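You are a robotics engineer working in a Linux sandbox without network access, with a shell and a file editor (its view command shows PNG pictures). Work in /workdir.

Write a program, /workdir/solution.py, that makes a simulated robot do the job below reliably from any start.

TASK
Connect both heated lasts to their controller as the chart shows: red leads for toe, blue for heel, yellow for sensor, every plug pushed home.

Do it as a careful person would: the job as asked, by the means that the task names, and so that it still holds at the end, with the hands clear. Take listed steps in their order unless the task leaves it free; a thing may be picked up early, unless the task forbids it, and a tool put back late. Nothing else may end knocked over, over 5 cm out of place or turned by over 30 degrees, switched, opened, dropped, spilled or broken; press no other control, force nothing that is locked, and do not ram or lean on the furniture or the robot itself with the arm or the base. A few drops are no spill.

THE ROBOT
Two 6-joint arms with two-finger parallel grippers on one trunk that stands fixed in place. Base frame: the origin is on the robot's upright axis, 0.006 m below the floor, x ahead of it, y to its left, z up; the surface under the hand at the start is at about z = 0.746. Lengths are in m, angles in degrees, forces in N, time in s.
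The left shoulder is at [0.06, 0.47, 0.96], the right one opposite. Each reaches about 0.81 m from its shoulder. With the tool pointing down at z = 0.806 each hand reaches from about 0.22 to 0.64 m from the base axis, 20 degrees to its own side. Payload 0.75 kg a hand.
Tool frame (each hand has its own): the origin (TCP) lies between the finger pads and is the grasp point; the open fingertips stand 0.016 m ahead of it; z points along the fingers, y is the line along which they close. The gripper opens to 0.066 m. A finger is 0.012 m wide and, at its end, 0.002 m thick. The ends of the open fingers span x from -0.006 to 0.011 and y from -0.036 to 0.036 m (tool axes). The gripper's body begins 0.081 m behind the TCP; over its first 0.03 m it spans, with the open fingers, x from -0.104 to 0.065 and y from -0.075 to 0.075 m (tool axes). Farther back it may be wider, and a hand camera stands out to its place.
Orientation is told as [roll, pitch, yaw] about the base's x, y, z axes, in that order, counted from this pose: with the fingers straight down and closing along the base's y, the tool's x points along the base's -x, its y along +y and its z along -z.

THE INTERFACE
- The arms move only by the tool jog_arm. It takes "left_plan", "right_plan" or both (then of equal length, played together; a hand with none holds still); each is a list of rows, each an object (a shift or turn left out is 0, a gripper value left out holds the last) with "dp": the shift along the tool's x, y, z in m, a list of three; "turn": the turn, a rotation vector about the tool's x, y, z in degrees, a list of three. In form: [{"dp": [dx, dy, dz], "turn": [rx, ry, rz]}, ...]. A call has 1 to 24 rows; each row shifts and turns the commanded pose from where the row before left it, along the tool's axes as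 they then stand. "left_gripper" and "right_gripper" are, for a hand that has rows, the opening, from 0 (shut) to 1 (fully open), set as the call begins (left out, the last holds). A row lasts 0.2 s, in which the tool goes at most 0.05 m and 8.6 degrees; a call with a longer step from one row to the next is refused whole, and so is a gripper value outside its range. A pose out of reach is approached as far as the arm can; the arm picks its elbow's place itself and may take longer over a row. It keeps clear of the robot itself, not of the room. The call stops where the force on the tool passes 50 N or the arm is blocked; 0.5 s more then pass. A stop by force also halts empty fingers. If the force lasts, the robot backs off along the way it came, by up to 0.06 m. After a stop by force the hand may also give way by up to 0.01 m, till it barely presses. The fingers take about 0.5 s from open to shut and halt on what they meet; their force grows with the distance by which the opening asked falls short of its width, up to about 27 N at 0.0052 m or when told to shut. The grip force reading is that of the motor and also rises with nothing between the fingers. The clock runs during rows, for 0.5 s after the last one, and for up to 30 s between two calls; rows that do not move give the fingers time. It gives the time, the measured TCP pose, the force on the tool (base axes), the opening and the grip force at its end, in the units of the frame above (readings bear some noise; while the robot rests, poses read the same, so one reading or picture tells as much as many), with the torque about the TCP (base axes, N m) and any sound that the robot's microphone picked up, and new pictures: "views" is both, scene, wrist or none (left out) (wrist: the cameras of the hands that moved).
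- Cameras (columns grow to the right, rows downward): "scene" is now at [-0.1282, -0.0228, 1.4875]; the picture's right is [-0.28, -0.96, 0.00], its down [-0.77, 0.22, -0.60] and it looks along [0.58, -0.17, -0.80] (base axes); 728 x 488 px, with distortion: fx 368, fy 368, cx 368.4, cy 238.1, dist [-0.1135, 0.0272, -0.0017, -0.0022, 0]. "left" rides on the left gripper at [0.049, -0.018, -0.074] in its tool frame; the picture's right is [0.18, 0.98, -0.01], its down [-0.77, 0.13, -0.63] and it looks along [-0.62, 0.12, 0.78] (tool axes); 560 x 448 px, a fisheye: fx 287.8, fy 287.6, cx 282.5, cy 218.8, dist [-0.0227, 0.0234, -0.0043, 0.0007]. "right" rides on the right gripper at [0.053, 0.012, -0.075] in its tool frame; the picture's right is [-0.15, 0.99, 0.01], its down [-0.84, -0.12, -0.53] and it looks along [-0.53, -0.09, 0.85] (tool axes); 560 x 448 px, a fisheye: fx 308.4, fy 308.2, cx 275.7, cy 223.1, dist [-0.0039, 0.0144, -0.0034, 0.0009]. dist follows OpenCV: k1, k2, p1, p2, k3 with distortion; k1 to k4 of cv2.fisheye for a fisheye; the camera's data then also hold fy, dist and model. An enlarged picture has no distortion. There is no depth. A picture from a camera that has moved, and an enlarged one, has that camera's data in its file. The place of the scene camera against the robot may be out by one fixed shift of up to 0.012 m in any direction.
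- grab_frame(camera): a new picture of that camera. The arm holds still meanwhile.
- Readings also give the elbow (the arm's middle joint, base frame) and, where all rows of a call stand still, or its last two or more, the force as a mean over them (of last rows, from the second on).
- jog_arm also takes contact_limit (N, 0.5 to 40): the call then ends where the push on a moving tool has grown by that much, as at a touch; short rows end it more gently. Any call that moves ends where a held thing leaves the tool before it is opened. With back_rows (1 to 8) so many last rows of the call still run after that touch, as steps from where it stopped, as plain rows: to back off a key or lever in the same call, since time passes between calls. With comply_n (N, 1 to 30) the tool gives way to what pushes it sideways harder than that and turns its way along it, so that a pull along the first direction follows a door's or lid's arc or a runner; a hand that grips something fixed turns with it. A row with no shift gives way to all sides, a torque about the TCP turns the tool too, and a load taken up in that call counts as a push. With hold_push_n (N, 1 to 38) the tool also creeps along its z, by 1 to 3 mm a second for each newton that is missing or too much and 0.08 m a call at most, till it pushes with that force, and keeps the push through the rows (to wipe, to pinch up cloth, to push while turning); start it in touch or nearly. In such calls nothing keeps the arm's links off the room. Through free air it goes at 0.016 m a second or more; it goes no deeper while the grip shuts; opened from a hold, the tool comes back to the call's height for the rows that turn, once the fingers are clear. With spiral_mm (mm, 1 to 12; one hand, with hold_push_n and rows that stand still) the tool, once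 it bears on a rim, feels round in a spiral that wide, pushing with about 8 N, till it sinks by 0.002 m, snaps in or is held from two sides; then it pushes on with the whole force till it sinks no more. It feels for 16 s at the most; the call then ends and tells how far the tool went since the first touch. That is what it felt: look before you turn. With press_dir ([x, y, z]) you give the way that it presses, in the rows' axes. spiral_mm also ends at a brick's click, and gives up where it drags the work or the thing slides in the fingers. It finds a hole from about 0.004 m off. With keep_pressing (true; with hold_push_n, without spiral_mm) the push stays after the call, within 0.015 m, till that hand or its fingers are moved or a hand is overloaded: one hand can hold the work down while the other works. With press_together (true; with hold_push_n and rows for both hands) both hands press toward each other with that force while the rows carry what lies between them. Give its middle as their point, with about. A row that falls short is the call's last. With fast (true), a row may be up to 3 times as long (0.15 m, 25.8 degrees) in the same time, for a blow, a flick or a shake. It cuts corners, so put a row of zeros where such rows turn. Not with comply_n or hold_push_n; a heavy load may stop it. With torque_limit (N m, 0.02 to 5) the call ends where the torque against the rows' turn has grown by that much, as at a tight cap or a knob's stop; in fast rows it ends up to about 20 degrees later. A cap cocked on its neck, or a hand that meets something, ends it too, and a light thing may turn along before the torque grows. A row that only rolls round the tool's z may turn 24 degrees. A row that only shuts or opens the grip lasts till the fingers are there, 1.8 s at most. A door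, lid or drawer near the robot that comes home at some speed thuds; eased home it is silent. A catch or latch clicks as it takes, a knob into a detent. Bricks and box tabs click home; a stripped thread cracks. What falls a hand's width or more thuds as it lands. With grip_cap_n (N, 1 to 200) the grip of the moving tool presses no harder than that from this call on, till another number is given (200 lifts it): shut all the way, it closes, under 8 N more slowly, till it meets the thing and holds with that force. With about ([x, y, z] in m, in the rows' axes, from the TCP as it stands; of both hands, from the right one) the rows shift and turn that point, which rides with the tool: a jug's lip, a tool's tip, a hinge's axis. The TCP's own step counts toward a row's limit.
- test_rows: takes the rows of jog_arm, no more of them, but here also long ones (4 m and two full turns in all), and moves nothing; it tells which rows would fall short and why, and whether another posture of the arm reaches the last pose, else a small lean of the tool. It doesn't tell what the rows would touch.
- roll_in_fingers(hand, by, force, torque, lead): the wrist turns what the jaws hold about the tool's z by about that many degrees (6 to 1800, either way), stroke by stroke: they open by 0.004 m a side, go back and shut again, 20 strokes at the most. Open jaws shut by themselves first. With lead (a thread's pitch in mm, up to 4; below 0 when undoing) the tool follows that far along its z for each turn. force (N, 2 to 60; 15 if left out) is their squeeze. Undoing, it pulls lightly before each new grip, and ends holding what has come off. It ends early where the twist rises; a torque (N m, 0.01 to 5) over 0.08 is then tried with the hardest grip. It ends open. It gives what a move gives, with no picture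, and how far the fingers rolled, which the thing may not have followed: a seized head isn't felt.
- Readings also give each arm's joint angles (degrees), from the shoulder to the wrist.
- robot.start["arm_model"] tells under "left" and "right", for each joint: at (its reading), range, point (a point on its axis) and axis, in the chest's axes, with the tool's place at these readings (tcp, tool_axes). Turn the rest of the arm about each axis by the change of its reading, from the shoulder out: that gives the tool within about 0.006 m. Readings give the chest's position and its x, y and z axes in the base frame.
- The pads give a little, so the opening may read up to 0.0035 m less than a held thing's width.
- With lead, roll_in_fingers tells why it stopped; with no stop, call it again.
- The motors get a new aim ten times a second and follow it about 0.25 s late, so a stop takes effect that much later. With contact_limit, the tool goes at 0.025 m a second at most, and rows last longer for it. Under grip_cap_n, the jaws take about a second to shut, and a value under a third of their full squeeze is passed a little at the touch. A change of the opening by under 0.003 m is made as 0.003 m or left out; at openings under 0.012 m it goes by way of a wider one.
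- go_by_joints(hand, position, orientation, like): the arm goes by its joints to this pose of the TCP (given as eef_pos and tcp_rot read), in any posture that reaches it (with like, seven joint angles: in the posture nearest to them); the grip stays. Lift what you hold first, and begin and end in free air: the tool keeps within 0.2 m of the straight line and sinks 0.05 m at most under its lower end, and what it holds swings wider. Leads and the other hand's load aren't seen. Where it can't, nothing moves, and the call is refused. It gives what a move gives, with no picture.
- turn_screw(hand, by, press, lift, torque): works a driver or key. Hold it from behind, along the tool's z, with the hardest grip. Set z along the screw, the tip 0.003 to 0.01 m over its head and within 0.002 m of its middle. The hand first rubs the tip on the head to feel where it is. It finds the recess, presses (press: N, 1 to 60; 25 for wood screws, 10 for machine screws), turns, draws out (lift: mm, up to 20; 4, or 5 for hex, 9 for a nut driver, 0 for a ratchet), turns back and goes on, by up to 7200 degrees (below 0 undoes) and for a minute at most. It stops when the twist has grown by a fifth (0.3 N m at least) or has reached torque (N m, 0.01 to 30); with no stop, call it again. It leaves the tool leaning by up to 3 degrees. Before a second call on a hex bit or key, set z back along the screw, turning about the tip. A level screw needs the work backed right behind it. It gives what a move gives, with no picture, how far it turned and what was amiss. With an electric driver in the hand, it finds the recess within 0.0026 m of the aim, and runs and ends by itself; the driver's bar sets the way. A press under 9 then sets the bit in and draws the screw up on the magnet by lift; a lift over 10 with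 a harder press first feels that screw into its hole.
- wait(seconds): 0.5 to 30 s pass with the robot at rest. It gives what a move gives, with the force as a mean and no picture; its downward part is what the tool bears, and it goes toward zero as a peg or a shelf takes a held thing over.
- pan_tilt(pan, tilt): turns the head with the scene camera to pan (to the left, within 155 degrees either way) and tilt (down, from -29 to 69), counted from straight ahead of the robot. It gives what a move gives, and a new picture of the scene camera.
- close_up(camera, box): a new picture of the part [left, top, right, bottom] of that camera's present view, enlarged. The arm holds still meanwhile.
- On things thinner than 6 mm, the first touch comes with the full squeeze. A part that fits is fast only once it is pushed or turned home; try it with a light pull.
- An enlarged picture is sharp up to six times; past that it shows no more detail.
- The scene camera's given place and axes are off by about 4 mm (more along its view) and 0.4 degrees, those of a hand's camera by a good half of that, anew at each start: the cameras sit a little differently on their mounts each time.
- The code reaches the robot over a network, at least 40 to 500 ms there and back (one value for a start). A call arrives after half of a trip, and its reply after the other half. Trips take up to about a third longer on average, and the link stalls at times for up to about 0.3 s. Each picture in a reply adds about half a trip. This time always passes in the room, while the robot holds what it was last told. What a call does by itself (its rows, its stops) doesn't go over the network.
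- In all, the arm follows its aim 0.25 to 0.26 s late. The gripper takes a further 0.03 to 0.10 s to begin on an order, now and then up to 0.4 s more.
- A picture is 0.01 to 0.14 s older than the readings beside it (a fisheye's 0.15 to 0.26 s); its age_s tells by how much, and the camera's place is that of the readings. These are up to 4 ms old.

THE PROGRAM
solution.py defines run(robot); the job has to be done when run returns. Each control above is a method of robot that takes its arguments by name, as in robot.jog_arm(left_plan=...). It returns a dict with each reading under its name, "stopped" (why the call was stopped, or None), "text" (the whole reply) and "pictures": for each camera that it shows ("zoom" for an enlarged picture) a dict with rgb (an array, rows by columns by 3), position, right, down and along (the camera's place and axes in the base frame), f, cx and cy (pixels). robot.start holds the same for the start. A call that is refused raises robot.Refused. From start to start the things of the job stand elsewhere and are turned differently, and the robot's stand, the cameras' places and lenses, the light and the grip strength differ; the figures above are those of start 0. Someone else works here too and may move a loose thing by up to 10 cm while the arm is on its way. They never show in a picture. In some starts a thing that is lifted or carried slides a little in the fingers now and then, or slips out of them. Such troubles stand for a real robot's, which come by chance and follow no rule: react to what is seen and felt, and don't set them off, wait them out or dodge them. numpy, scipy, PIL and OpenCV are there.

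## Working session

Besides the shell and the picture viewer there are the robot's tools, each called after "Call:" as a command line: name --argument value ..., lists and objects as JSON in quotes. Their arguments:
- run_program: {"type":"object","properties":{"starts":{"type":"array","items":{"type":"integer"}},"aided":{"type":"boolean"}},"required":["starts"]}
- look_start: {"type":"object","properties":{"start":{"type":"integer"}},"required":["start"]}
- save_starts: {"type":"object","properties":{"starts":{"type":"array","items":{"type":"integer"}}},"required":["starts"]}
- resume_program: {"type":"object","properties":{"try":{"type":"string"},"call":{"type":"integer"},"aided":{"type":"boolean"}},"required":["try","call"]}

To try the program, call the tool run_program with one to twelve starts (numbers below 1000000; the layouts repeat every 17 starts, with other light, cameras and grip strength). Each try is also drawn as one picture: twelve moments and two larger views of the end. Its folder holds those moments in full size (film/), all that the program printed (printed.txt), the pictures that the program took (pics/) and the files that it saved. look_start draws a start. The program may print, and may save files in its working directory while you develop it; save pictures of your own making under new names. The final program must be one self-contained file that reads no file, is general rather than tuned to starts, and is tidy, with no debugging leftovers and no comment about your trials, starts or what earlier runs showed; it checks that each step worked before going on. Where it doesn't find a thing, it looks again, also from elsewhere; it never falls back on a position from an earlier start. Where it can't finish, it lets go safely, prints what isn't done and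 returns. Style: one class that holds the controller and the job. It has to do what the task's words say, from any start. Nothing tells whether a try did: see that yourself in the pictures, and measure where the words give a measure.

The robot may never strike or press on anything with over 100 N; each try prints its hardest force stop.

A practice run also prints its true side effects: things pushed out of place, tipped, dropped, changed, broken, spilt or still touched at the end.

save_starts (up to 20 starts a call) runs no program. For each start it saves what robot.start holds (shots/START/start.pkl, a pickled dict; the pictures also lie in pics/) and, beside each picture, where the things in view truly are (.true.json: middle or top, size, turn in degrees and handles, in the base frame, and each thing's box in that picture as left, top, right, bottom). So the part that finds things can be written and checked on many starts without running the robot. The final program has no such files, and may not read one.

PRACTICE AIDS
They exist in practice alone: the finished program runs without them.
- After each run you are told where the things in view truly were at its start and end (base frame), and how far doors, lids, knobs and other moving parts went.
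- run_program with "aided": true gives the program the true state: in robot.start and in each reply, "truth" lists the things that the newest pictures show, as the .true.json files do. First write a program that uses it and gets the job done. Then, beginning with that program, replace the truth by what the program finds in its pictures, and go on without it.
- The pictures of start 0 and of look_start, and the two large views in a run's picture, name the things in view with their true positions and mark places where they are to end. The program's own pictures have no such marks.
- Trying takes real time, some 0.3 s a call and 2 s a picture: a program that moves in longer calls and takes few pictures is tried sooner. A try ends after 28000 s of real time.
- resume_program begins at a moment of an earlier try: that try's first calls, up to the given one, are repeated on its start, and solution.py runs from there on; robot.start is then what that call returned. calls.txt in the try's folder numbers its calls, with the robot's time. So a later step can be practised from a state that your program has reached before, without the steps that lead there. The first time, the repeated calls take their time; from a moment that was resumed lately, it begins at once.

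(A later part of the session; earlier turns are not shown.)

View /tmp/end0.png

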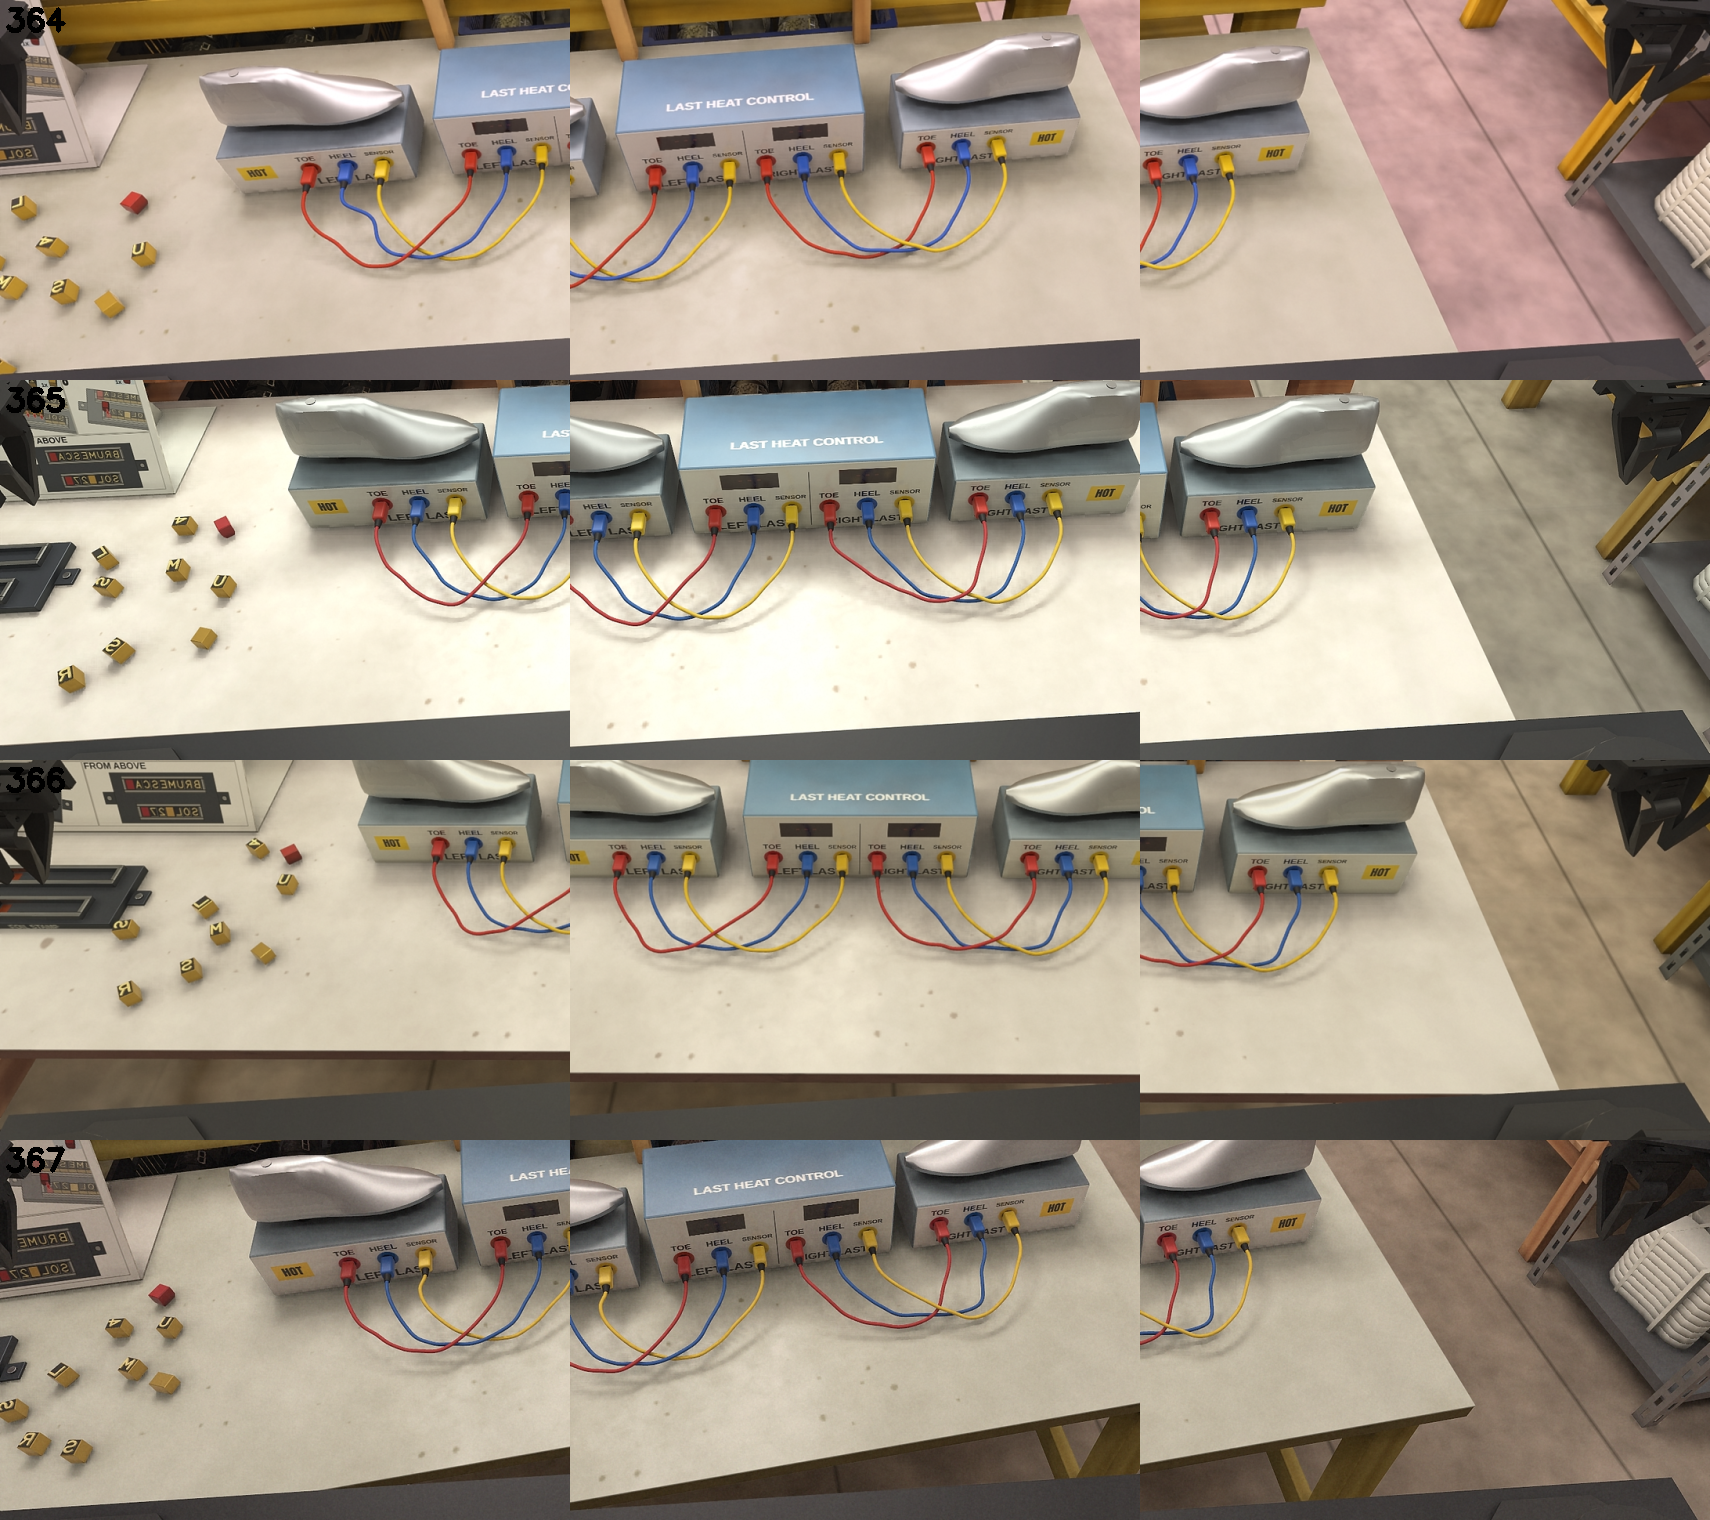

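View /tmp/end1.png

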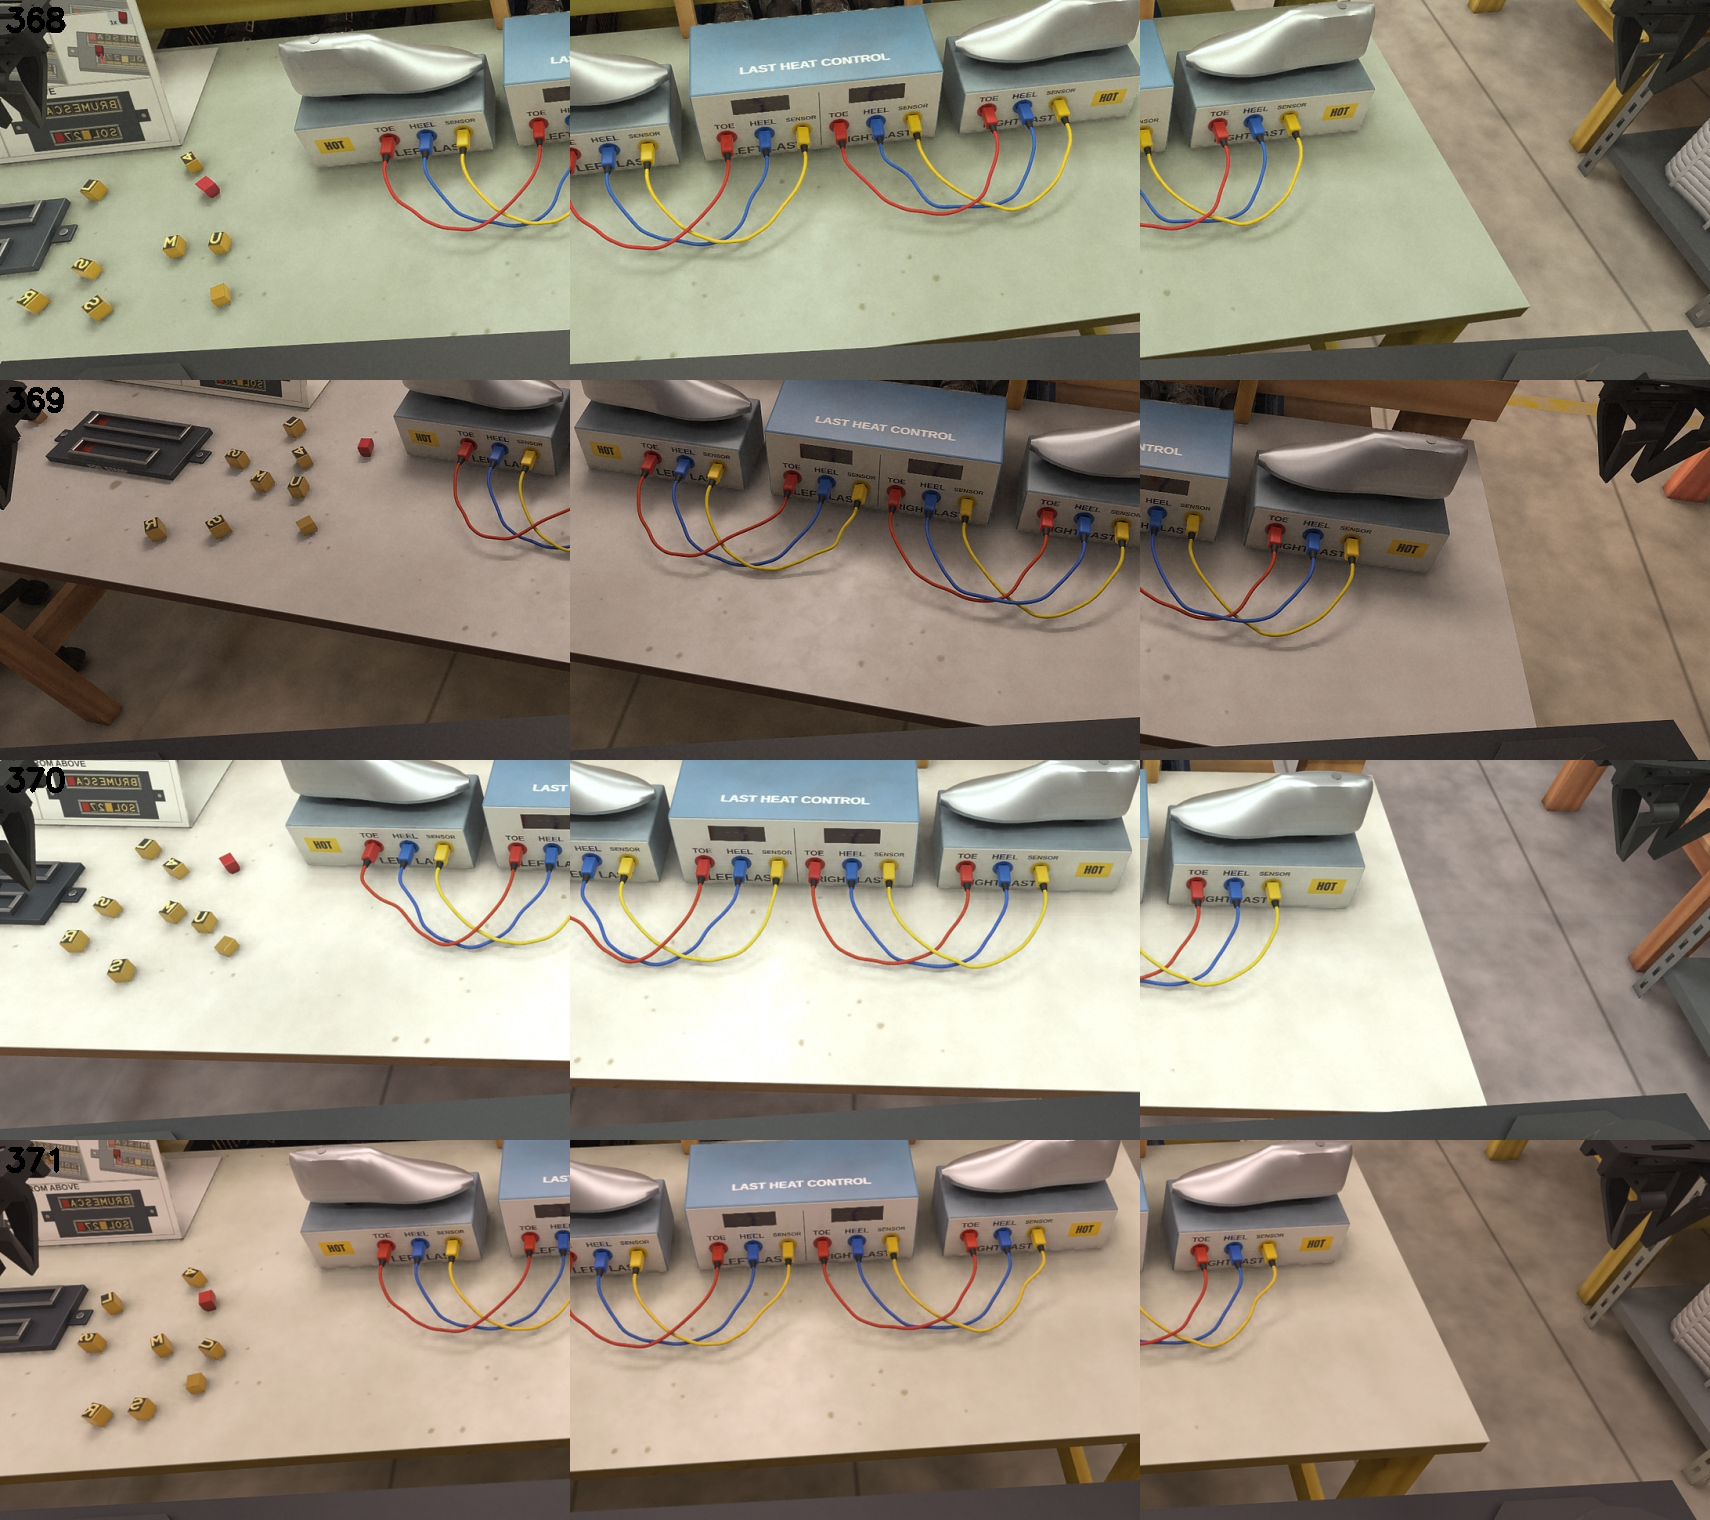

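View /tmp/end2.png

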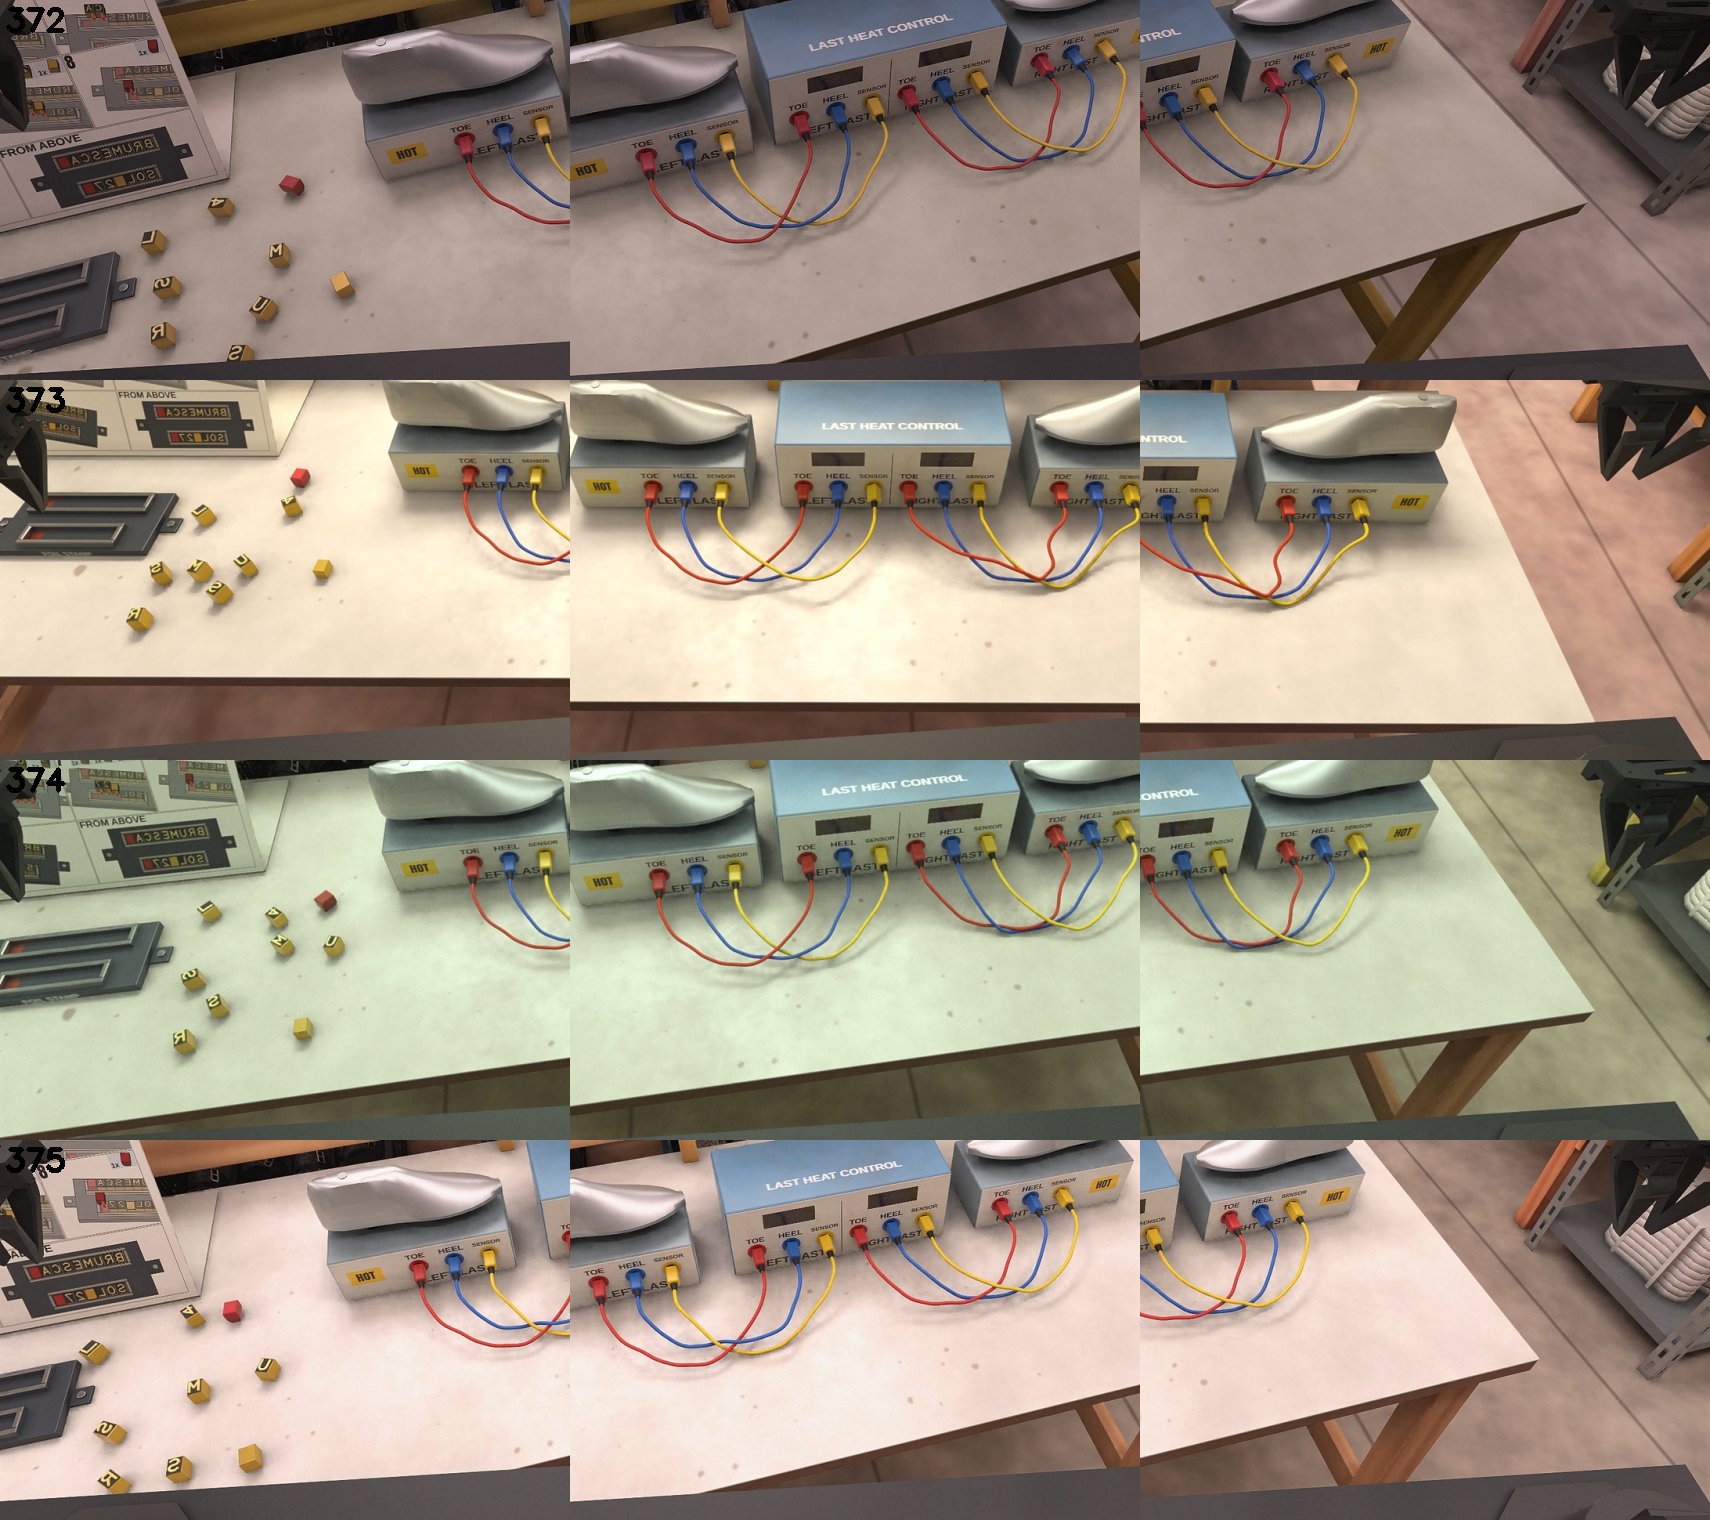

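Call:
run_program --starts '[376,377,378,379,380,381,382,383,384,385,386,387]'

```text
start 376: the program ran to its end; ended at 864 s after 454 calls; force stops 0; side effects: none; picture: runs/061_start376/film.png
truly, at the start (base frame, m): red lead middle [0.375, 0.129, 0.753]; red plug middle [0.415, 0.298, 0.756], turned -73.0 degrees; red plug middle [0.297, -0.024, 0.756], turned -128.0 degrees; blue lead middle [0.355, 0.103, 0.752]; blue plug middle [0.361, 0.278, 0.756], turned -22.0 degrees; blue plug middle [0.336, -0.068, 0.756], turned -108.0 degrees; yellow lead middle [0.494, 0.027, 0.752]; yellow plug middle [0.472, 0.203, 0.756], turned -46.0 degrees; yellow plug middle [0.509, -0.15, 0.756], turned -131.0 degrees; red lead middle [0.375, -0.235, 0.752]; red plug middle [0.393, -0.062, 0.756], turned -73.0 degrees; red plug middle [0.321, -0.399, 0.756], turned -157.0 degrees; blue lead middle [0.384, -0.366, 0.752]; blue plug middle [0.441, -0.2, 0.756], turned -93.0 degrees; blue plug middle [0.329, -0.532, 0.756], turned -125.0 degrees; yellow lead middle [0.263, -0.322, 0.752]
truly, at the end (base frame, m): red lead middle [0.488, 0.083, 0.774]; red plug middle [0.587, 0.159, 0.792], turned -71.0 degrees; red plug middle [0.547, -0.03, 0.792], turned 82.0 degrees; blue lead middle [0.477, 0.038, 0.778]; blue plug middle [0.577, 0.113, 0.792], turned -101.0 degrees; blue plug middle [0.537, -0.075, 0.792], turned 78.0 degrees; yellow lead middle [0.469, -0.01, 0.772]; yellow plug middle [0.569, 0.067, 0.792], turned -56.0 degrees; yellow plug middle [0.53, -0.121, 0.792], turned 176.0 degrees; red lead middle [0.418, -0.245, 0.776]; red plug middle [0.518, -0.167, 0.792], turned 5.0 degrees; red plug middle [0.477, -0.355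, 0.792], turned 141.0 degrees; blue lead middle [0.409, -0.29, 0.774]; blue plug middle [0.508, -0.213, 0.792], turned -9.0 degrees; blue plug middle [0.468, -0.401, 0.792], turned 133.0 degrees; yellow lead middle [0.399, -0.333, 0.779]
All twelve plugs are home.

start 377: the program ran to its end; ended at 1737 s after 871 calls; force stops 9, the hardest at 50 N; side effects: none; picture: runs/061_start377/film.png
truly, at the start (base frame, m): red lead middle [0.358, 0.098, 0.749]; red plug middle [0.403, 0.254, 0.752], turned -179.0 degrees; red plug middle [0.331, -0.068, 0.752], turned -3.0 degrees; blue lead middle [0.219, 0.143, 0.748]; blue plug middle [0.207, 0.314, 0.752], turned -91.0 degrees; blue plug middle [0.258, -0.024, 0.752], turned -111.0 degrees; yellow lead middle [0.375, 0.169, 0.749]; yellow plug middle [0.299, 0.326, 0.752], turned -152.0 degrees; yellow plug middle [0.397, -0.001, 0.752], turned -28.0 degrees; red lead middle [0.481, -0.359, 0.748]; red plug middle [0.477, -0.187, 0.752], turned -97.0 degrees; red plug middle [0.531, -0.519, 0.752], turned -61.0 degrees; blue lead middle [0.409, -0.26, 0.748]; blue plug middle [0.428, -0.094, 0.752], turned -84.0 degrees; blue plug middle [0.47, -0.415, 0.752], turned -87.0 degrees; yellow lead middle [0.383, -0.348, 0.748]
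truly, at the end (base frame, m): red lead middle [0.36, 0.145, 0.771]; red plug middle [0.42, 0.254, 0.787], turned 47.0 degrees; red plug middle [0.45, 0.06, 0.787], turned 8.0 degrees; blue lead middle [0.361, 0.102, 0.774]; blue plug middle [0.427, 0.209, 0.787], turned 48.0 degrees; blue plug middle [0.456, 0.015, 0.787], turned -86.0 degrees; yellow lead middle [0.435, 0.033, 0.783]; yellow plug middle [0.436, 0.164, 0.787], turned -76.0 degrees; yellow plug middle [0.462, -0.03, 0.787], turned 5.0 degrees; red lead middle [0.448, -0.134, 0.782]; red plug middle [0.468, -0.074, 0.786], turned 39.0 degrees; red plug middle [0.496, -0.267, 0.787], turned -147.0 degrees; blue lead middle [0.414, -0.227, 0.766]; blue plug middle [0.476, -0.119, 0.787], turned -82.0 degrees; blue plug middle [0.503, -0.314, 0.787], turned -83.0 degrees; yellow lead middle [0.419, -0.27, 0.768]
Not done: the yellow plug for the controller's left side is not pushed home.

start 378: the program ran to its end; ended at 987 s after 439 calls; force stops 0; side effects: none; picture: runs/061_start378/film.png
truly, at the start (base frame, m): red lead middle [0.36, 0.078, 0.734]; red plug middle [0.455, 0.207, 0.738], turned -103.0 degrees; red plug middle [0.374, -0.082, 0.738], turned -131.0 degrees; blue lead middle [0.481, 0.1, 0.734]; blue plug middle [0.547, 0.262, 0.738], turned -119.0 degrees; blue plug middle [0.436, -0.068, 0.738], turned -107.0 degrees; yellow lead middle [0.579, 0.01, 0.734]; yellow plug middle [0.577, 0.174, 0.738], turned -60.0 degrees; yellow plug middle [0.516, -0.154, 0.738], turned -30.0 degrees; red lead middle [0.407, -0.395, 0.734]; red plug middle [0.517, -0.289, 0.738], turned -130.0 degrees; red plug middle [0.401, -0.557, 0.738], turned -107.0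 degrees; blue lead middle [0.356, -0.356, 0.736]; blue plug middle [0.487, -0.253, 0.738], turned -172.0 degrees; blue plug middle [0.297, -0.511, 0.738], turned 164.0 degrees; yellow lead middle [0.353, -0.409, 0.734]
truly, at the end (base frame, m): red lead middle [0.526, 0.034, 0.764]; red plug middle [0.626, 0.111, 0.776], turned -43.0 degrees; red plug middle [0.591, -0.075, 0.776], turned -105.0 degrees; blue lead middle [0.518, -0.014, 0.762]; blue plug middle [0.618, 0.064, 0.776], turned -40.0 degrees; blue plug middle [0.581, -0.122, 0.776], turned 110.0 degrees; yellow lead middle [0.509, -0.061, 0.76]; yellow plug middle [0.611, 0.017, 0.776], turned 79.0 degrees; yellow plug middle [0.574, -0.17, 0.776], turned 159.0 degrees; red lead middle [0.465, -0.294, 0.76]; red plug middle [0.563, -0.217, 0.776], turned 15.0 degrees; red plug middle [0.527, -0.403, 0.776], turned 94.0 degrees; blue lead middle [0.455, -0.343, 0.757]; blue plug middle [0.553, -0.264, 0.775], turned -2.0 degrees; blue plug middle [0.517, -0.45, 0.776], turned 131.0 degrees; yellow lead middle [0.446, -0.387, 0.761]
All twelve plugs are home.

start 379: the program ran to its end; ended at 969 s after 495 calls; force stops 0; side effects: none; picture: runs/061_start379/film.png
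truly, at the start (base frame, m): red lead middle [0.438, 0.082, 0.74]; red plug middle [0.466, 0.252, 0.742], turned -165.0 degrees; red plug middle [0.443, -0.09, 0.742], turned -2.0 degrees; blue lead middle [0.398, 0.212, 0.74]; blue plug middle [0.26, 0.301, 0.742], turned -45.0 degrees; blue plug middle [0.482, 0.065, 0.742], turned -73.0 degrees; yellow lead middle [0.506, 0.081, 0.738]; yellow plug middle [0.494, 0.256, 0.742], turned -13.0 degrees; yellow plug middle [0.523, -0.085, 0.742], turned -145.0 degrees; red lead middle [0.539, -0.294, 0.738]; red plug middle [0.523, -0.121, 0.742], turned -67.0 degrees; red plug middle [0.571, -0.465, 0.742], turned 176.0 degrees; blue lead middle [0.404, -0.221, 0.738]; blue plug middle [0.341, -0.059, 0.742], turned -14.0 degrees; blue plug middle [0.496, -0.365, 0.742], turned -75.0 degrees; yellow lead middle [0.488, -0.301, 0.739]
truly, at the end (base frame, m): red lead middle [0.432, 0.117, 0.759]; red plug middle [0.495, 0.225, 0.777], turned 42.0 degrees; red plug middle [0.528, 0.033, 0.777], turned 120.0 degrees; blue lead middle [0.44, 0.072, 0.761]; blue plug middle [0.503, 0.181, 0.777], turned 69.0 degrees; blue plug middle [0.534, -0.012, 0.777], turned 103.0 degrees; yellow lead middle [0.449, 0.035, 0.763]; yellow plug middle [0.511, 0.137, 0.777], turned -2.0 degrees; yellow plug middle [0.545, -0.056, 0.777], turned -118.0 degrees; red lead middle [0.487, -0.212, 0.761]; red plug middle [0.55, -0.102, 0.777], turned -80.0 degrees; red plug middle [0.581, -0.295, 0.777], turned -81.0 degrees; blue lead middle [0.493, -0.254, 0.762]; blue plug middle [0.557, -0.146, 0.777], turned 4.0 degrees; blue plug middle [0.588, -0.34, 0.777], turned -82.0 degrees; yellow lead middle [0.507, -0.307, 0.755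]
All twelve plugs are home.

start 380: the program ran to its end; ended at 845 s after 441 calls; force stops 0; side effects: none; picture: runs/061_start380/film.png
truly, at the start (base frame, m): red lead middle [0.426, 0.153, 0.743]; red plug middle [0.377, 0.313, 0.744], turned -94.0 degrees; red plug middle [0.376, 0.021, 0.745], turned -149.0 degrees; blue lead middle [0.427, 0.152, 0.741]; blue plug middle [0.464, 0.32, 0.744], turned -73.0 degrees; blue plug middle [0.401, -0.019, 0.745], turned -101.0 degrees; yellow lead middle [0.489, 0.091, 0.741]; yellow plug middle [0.459, 0.262, 0.744], turned 131.0 degrees; yellow plug middle [0.468, -0.079, 0.744], turned -138.0 degrees; red lead middle [0.357, -0.24, 0.741]; red plug middle [0.413, -0.08, 0.744], turned -89.0 degrees; red plug middle [0.378, -0.403, 0.744], turned -100.0 degrees; blue lead middle [0.445, -0.33, 0.741]; blue plug middle [0.438, -0.16, 0.745], turned -50.0 degrees; blue plug middle [0.421, -0.502, 0.744], turned -176.0 degrees; yellow lead middle [0.327, -0.356, 0.741]
truly, at the end (base frame, m): red lead middle [0.457, 0.131, 0.765]; red plug middle [0.553, 0.21, 0.78], turned -45.0 degrees; red plug middle [0.519, 0.019, 0.781], turned -104.0 degrees; blue lead middle [0.448, 0.082, 0.766]; blue plug middle [0.545, 0.165, 0.78], turned -25.0 degrees; blue plug middle [0.51, -0.027, 0.78], turned 83.0 degrees; yellow lead middle [0.44, 0.036, 0.761]; yellow plug middle [0.539, 0.119, 0.78], turned 12.0 degrees; yellow plug middle [0.503, -0.072, 0.78], turned 82.0 degrees; red lead middle [0.397, -0.199, 0.764]; red plug middle [0.494, -0.117, 0.78], turned 44.0 degrees; red plug middle [0.458, -0.308, 0.78], turned 129.0 degrees; blue lead middle [0.398, -0.257, 0.763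]; blue plug middle [0.484, -0.162, 0.78], turned 79.0 degrees; blue plug middle [0.449, -0.353, 0.78], turned -155.0 degrees; yellow lead middle [0.378, -0.289, 0.768]
All twelve plugs are home.

start 381: the program ran to its end; ended at 1132 s after 529 calls; force stops 0; side effects: none; picture: runs/061_start381/film.png
truly, at the start (base frame, m): red lead middle [0.227, 0.24, 0.742]; red plug middle [0.246, 0.409, 0.746], turned -56.0 degrees; red plug middle [0.19, 0.071, 0.746], turned -137.0 degrees; blue lead middle [0.414, 0.374, 0.743]; blue plug middle [0.404, 0.532, 0.746], turned -25.0 degrees; blue plug middle [0.388, 0.205, 0.746], turned -104.0 degrees; yellow lead middle [0.394, 0.233, 0.742]; yellow plug middle [0.356, 0.403, 0.746], turned -59.0 degrees; yellow plug middle [0.396, 0.057, 0.746], turned -117.0 degrees; red lead middle [0.374, -0.068, 0.743]; red plug middle [0.333, 0.099, 0.746], turned -109.0 degrees; red plug middle [0.414, -0.23, 0.746], turned -98.0 degrees; blue lead middle [0.308, -0.072, 0.742]; blue plug middle [0.265, 0.097, 0.746], turned -58.0 degrees; blue plug middle [0.354, -0.24, 0.746], turned -94.0 degrees; yellow lead middle [0.284, -0.192, 0.742]
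truly, at the end (base frame, m): red lead middle [0.357, 0.283, 0.765]; red plug middle [0.431, 0.384, 0.78], turned 18.0 degrees; red plug middle [0.44, 0.186, 0.78], turned -94.0 degrees; blue lead middle [0.361, 0.236, 0.763]; blue plug middle [0.432, 0.34, 0.78], turned -7.0 degrees; blue plug middle [0.442, 0.142, 0.781], turned 99.0 degrees; yellow lead middle [0.359, 0.194, 0.765]; yellow plug middle [0.437, 0.295, 0.781], turned 77.0 degrees; yellow plug middle [0.445, 0.098, 0.78], turned -102.0 degrees; red lead middle [0.371, -0.051, 0.763]; red plug middle [0.445, 0.053, 0.781], turned -68.0 degrees; red plug middle [0.453, -0.145, 0.781], turned -98.0 degrees; blue lead middle [0.371, -0.094, 0.766]; blue plug middle [0.447, 0.009, 0.781], turned 25.0 degrees; blue plug middle [0.455, -0.189, 0.781], turned 133.0 degrees; yellow lead middle [0.372, -0.138, 0.768]
All twelve plugs are home.

start 382: the program ran to its end; ended at 756 s after 406 calls; force stops 0; side effects: none; picture: runs/061_start382/film.png
truly, at the start (base frame, m): red lead middle [0.289, 0.282, 0.736]; red plug middle [0.292, 0.453, 0.74], turned -109.0 degrees; red plug middle [0.291, 0.112, 0.74], turned -62.0 degrees; blue lead middle [0.348, 0.194, 0.738]; blue plug middle [0.358, 0.353, 0.74], turned -129.0 degrees; blue plug middle [0.433, 0.05, 0.74], turned 105.0 degrees; yellow lead middle [0.348, 0.269, 0.736]; yellow plug middle [0.398, 0.438, 0.74], turned -35.0 degrees; yellow plug middle [0.338, 0.095, 0.74], turned -94.0 degrees; red lead middle [0.31, -0.182, 0.736]; red plug middle [0.259, -0.036, 0.74], turned -12.0 degrees; red plug middle [0.254, -0.33, 0.74], turned -172.0 degrees; blue lead middle [0.436, -0.225, 0.736]; blue plug middle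 [0.428, -0.052, 0.74], turned -70.0 degrees; blue plug middle [0.46, -0.4, 0.74], turned -165.0 degrees; yellow lead middle [0.38, -0.281, 0.736]
truly, at the end (base frame, m): red lead middle [0.405, 0.219, 0.763]; red plug middle [0.488, 0.312, 0.777], turned 40.0 degrees; red plug middle [0.488, 0.122, 0.777], turned -163.0 degrees; blue lead middle [0.407, 0.168, 0.758]; blue plug middle [0.488, 0.265, 0.777], turned 40.0 degrees; blue plug middle [0.488, 0.074, 0.777], turned -180.0 degrees; yellow lead middle [0.406, 0.122, 0.761]; yellow plug middle [0.491, 0.217, 0.777], turned 42.0 degrees; yellow plug middle [0.49, 0.026, 0.777], turned 173.0 degrees; red lead middle [0.407, -0.125, 0.762]; red plug middle [0.487, -0.021, 0.777], turned 6.0 degrees; red plug middle [0.488, -0.212, 0.777], turned 108.0 degrees; blue lead middle [0.406, -0.169, 0.76]; blue plug middle [0.488, -0.069, 0.777], turned 25.0 degrees; blue plug middle [0.487, -0.26, 0.777], turned 124.0 degrees; yellow lead middle [0.405, -0.213, 0.762]
All twelve plugs are home.

start 383: the program ran to its end; ended at 792 s after 408 calls; force stops 0; side effects: none; picture: runs/061_start383/film.png
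truly, at the start (base frame, m): red lead middle [0.36, 0.23, 0.754]; red plug middle [0.399, 0.393, 0.756], turned 164.0 degrees; red plug middle [0.342, 0.062, 0.756], turned -15.0 degrees; blue lead middle [0.517, 0.16, 0.751]; blue plug middle [0.514, 0.332, 0.754], turned -54.0 degrees; blue plug middle [0.517, -0.014, 0.754], turned -114.0 degrees; yellow lead middle [0.354, 0.181, 0.752]; yellow plug middle [0.346, 0.355, 0.755], turned -73.0 degrees; yellow plug middle [0.343, 0.005, 0.754], turned -98.0 degrees; red lead middle [0.36, -0.261, 0.752]; red plug middle [0.382, -0.091, 0.755], turned -78.0 degrees; red plug middle [0.328, -0.431, 0.754], turned -43.0 degrees; blue lead middle [0.383, -0.212, 0.757]; blue plug middle [0.471, -0.103, 0.755], turned -159.0 degrees; blue plug middle [0.44, -0.339, 0.755], turned -44.0 degrees; yellow lead middle [0.365, -0.3, 0.753]
truly, at the end (base frame, m): red lead middle [0.451, 0.166, 0.776]; red plug middle [0.537, 0.255, 0.789], turned 38.0 degrees; red plug middle [0.524, 0.059, 0.789], turned 173.0 degrees; blue lead middle [0.448, 0.119, 0.773]; blue plug middle [0.533, 0.211, 0.789], turned 5.0 degrees; blue plug middle [0.521, 0.014, 0.789], turned -132.0 degrees; yellow lead middle [0.444, 0.073, 0.775]; yellow plug middle [0.532, 0.166, 0.789], turned 0.0 degrees; yellow plug middle [0.521, -0.031, 0.789], turned 91.0 degrees; red lead middle [0.431, -0.166, 0.774]; red plug middle [0.516, -0.076, 0.789], turned -7.0 degrees; red plug middle [0.502, -0.272, 0.789], turned -149.0 degrees; blue lead middle [0.427, -0.216, 0.773]; blue plug middle [0.513, -0.12, 0.789], turned 67.0 degrees; blue plug middle [0.499, -0.317, 0.79], turned 51.0 degrees; yellow lead middle [0.423, -0.258, 0.775]
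All twelve plugs are home.

start 384: the program ran to its end; ended at 1032 s after 462 calls; force stops 0; side effects: none; picture: runs/061_start384/film.png
truly, at the start (base frame, m): red lead middle [0.31, 0.188, 0.748]; red plug middle [0.249, 0.352, 0.752], turned -47.0 degrees; red plug middle [0.39, 0.033, 0.752], turned -88.0 degrees; blue lead middle [0.334, 0.298, 0.748]; blue plug middle [0.315, 0.47, 0.752], turned -84.0 degrees; blue plug middle [0.359, 0.125, 0.752], turned -60.0 degrees; yellow lead middle [0.423, 0.303, 0.749]; yellow plug middle [0.352, 0.457, 0.752], turned 92.0 degrees; yellow plug middle [0.47, 0.132, 0.752], turned -95.0 degrees; red lead middle [0.497, -0.216, 0.75]; red plug middle [0.521, -0.045, 0.752], turned 49.0 degrees; red plug middle [0.515, -0.389, 0.752], turned -80.0 degrees; blue lead middle [0.497, -0.209, 0.749]; blue plug middle [0.493, -0.038, 0.752], turned -87.0 degrees; blue plug middle [0.546, -0.365, 0.752], turned -47.0 degrees; yellow lead middle [0.323, -0.242, 0.748]
truly, at the end (base frame, m): red lead middle [0.413, 0.232, 0.774]; red plug middle [0.484, 0.336, 0.789], turned 79.0 degrees; red plug middle [0.507, 0.147, 0.789], turned 153.0 degrees; blue lead middle [0.42, 0.189, 0.777]; blue plug middle [0.49, 0.289, 0.789], turned 69.0 degrees; blue plug middle [0.513, 0.099, 0.789], turned 174.0 degrees; yellow lead middle [0.427, 0.144, 0.773]; yellow plug middle [0.498, 0.242, 0.789], turned 85.0 degrees; yellow plug middle [0.52, 0.053, 0.789], turned 156.0 degrees; red lead middle [0.454, -0.1, 0.774]; red plug middle [0.524, 0.005, 0.789], turned -83.0 degrees; red plug middle [0.547, -0.185, 0.789], turned -83.0 degrees; blue lead middle [0.467, -0.157, 0.772]; blue plug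 middle [0.53, -0.042, 0.789], turned 72.0 degrees; blue plug middle [0.553, -0.232, 0.789], turned 118.0 degrees; yellow lead middle [0.466, -0.197, 0.776]
All twelve plugs are home.

start 385: the program ran to its end; ended at 874 s after 391 calls; force stops 0; side effects: none; picture: runs/061_start385/film.png
truly, at the start (base frame, m): red lead middle [0.29, 0.168, 0.741]; red plug middle [0.265, 0.336, 0.745], turned -42.0 degrees; red plug middle [0.241, 0.005, 0.745], turned -142.0 degrees; blue lead middle [0.404, 0.222, 0.742]; blue plug middle [0.408, 0.391, 0.745], turned -90.0 degrees; blue plug middle [0.452, 0.062, 0.745], turned -109.0 degrees; yellow lead middle [0.361, 0.22, 0.741]; yellow plug middle [0.37, 0.397, 0.745], turned -64.0 degrees; yellow plug middle [0.341, 0.043, 0.745], turned -139.0 degrees; red lead middle [0.293, -0.264, 0.741]; red plug middle [0.27, -0.093, 0.745], turned -62.0 degrees; red plug middle [0.276, -0.436, 0.745], turned -180.0 degrees; blue lead middle [0.436, -0.297, 0.742]; blue plug middle [0.458, -0.136, 0.746], turned -131.0 degrees; blue plug middle [0.45, -0.469, 0.745], turned -120.0 degrees; yellow lead middle [0.397, -0.177, 0.741]
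truly, at the end (base frame, m): red lead middle [0.386, 0.203, 0.772]; red plug middle [0.461, 0.305, 0.783], turned 164.0 degrees; red plug middle [0.477, 0.114, 0.782], turned -165.0 degrees; blue lead middle [0.392, 0.154, 0.766]; blue plug middle [0.465, 0.258, 0.782], turned 39.0 degrees; blue plug middle [0.48, 0.067, 0.782], turned -151.0 degrees; yellow lead middle [0.394, 0.109, 0.768]; yellow plug middle [0.471, 0.211, 0.782], turned 29.0 degrees; yellow plug middle [0.486, 0.02, 0.782], turned 142.0 degrees; red lead middle [0.413, -0.133, 0.769]; red plug middle [0.488, -0.028, 0.782], turned -24.0 degrees; red plug middle [0.502, -0.219, 0.782], turned 41.0 degrees; blue lead middle [0.421, -0.179, 0.765]; blue plug middle [0.492, -0.075, 0.782], turned 35.0 degrees; blue plug middle [0.506, -0.266, 0.782], turned -41.0 degrees; yellow lead middle [0.421, -0.224, 0.768]
All twelve plugs are home.

start 386: the program ran to its end; ended at 851 s after 450 calls; force stops 0; side effects: wj left toe lead a on the floor; wj left toe lead b on the floor; picture: runs/061_start386/film.png
truly, at the start (base frame, m): red lead middle [0.301, 0.152, 0.732]; red plug middle [0.389, 0.285, 0.738], turned -116.0 degrees; red plug middle [0.318, -0.002, 0.738], turned -57.0 degrees; blue lead middle [0.494, 0.138, 0.736]; blue plug middle [0.605, 0.269, 0.738], turned -179.0 degrees; blue plug middle [0.422, -0.016, 0.738], turned 35.0 degrees; yellow lead middle [0.516, 0.182, 0.734]; yellow plug middle [0.561, 0.349, 0.738], turned -143.0 degrees; yellow plug middle [0.502, 0.011, 0.738], turned -80.0 degrees; red lead middle [0.365, -0.292, 0.734]; red plug middle [0.422, -0.128, 0.738], turned -95.0 degrees; red plug middle [0.298, -0.45, 0.738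], turned -131.0 degrees; blue lead middle [0.334, -0.214, 0.734]; blue plug middle [0.404, -0.055, 0.738], turned -91.0 degrees; blue plug middle [0.281, -0.38, 0.738], turned -119.0 degrees; yellow lead middle [0.443, -0.339, 0.734]
truly, at the end (base frame, m): blue lead middle [0.488, 0.087, 0.758]; blue plug middle [0.591, 0.161, 0.774], turned 37.0 degrees; blue plug middle [0.543, -0.027, 0.774], turned 81.0 degrees; yellow lead middle [0.476, 0.042, 0.759]; yellow plug middle [0.582, 0.116, 0.774], turned -71.0 degrees; yellow plug middle [0.532, -0.072, 0.774], turned 80.0 degrees; red lead middle [0.416, -0.192, 0.762]; red plug middle [0.52, -0.116, 0.774], turned 71.0 degrees; red plug middle [0.47, -0.304, 0.774], turned 24.0 degrees; blue lead middle [0.404, -0.233, 0.764]; blue plug middle [0.508, -0.16, 0.774], turned 9.0 degrees; blue plug middle [0.458, -0.348, 0.774], turned 37.0 degrees; yellow lead middle [0.393, -0.281, 0.76]; yellow plug middle [0.499, -0.206, 0.774], turned -85.0 degrees; yellow plug middle [0.449, -0.394, 0.774], turned 93.0 degrees; letter s slug middle [0.511, 0.528, 0.743], turned -143.0 degrees
Not done: the red plug for the left last is not in.
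Not done: the red plug for the controller's left side is not in.

start 387: the program ran to its end; ended at 848 s after 420 calls; force stops 0; side effects: none; picture: runs/061_start387/film.png
truly, at the start (base frame, m): red lead middle [0.365, 0.245, 0.752]; red plug middle [0.339, 0.391, 0.756], turned -46.0 degrees; red plug middle [0.283, 0.103, 0.756], turned -126.0 degrees; blue lead middle [0.503, 0.341, 0.752]; blue plug middle [0.516, 0.509, 0.756], turned -109.0 degrees; blue plug middle [0.522, 0.172, 0.756], turned -138.0 degrees; yellow lead middle [0.421, 0.252, 0.752]; yellow plug middle [0.443, 0.427, 0.756], turned -143.0 degrees; yellow plug middle [0.421, 0.077, 0.756], turned -94.0 degrees; red lead middle [0.387, -0.128, 0.752]; red plug middle [0.457, 0.029, 0.756], turned -108.0 degrees; red plug middle [0.333, -0.294, 0.756], turned -111.0 degrees; blue lead middle [0.401, -0.271, 0.752]; blue plug middle [0.442, -0.104, 0.756], turned -70.0 degrees; blue plug middle [0.405, -0.443, 0.756], turned -120.0 degrees; yellow lead middle [0.316, -0.174, 0.752]
truly, at the end (base frame, m): red lead middle [0.459, 0.234, 0.779]; red plug middle [0.547, 0.33, 0.793], turned -94.0 degrees; red plug middle [0.529, 0.139, 0.793], turned 155.0 degrees; blue lead middle [0.454, 0.196, 0.774]; blue plug middle [0.542, 0.284, 0.793], turned 18.0 degrees; blue plug middle [0.525, 0.092, 0.793], turned 94.0 degrees; yellow lead middle [0.447, 0.144, 0.776]; yellow plug middle [0.539, 0.236, 0.793], turned 16.0 degrees; yellow plug middle [0.522, 0.046, 0.793], turned 115.0 degrees; red lead middle [0.425, -0.087, 0.778]; red plug middle [0.516, -0.002, 0.793], turned 84.0 degrees; red plug middle [0.497, -0.192, 0.793], turned 170.0 degrees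; blue lead middle [0.421, -0.137, 0.776]; blue plug middle [0.512, -0.049, 0.793], turned -80.0 degrees; blue plug middle [0.494, -0.239, 0.793], turned 154.0 degrees; yellow lead middle [0.416, -0.184, 0.78]
All twelve plugs are home.
```

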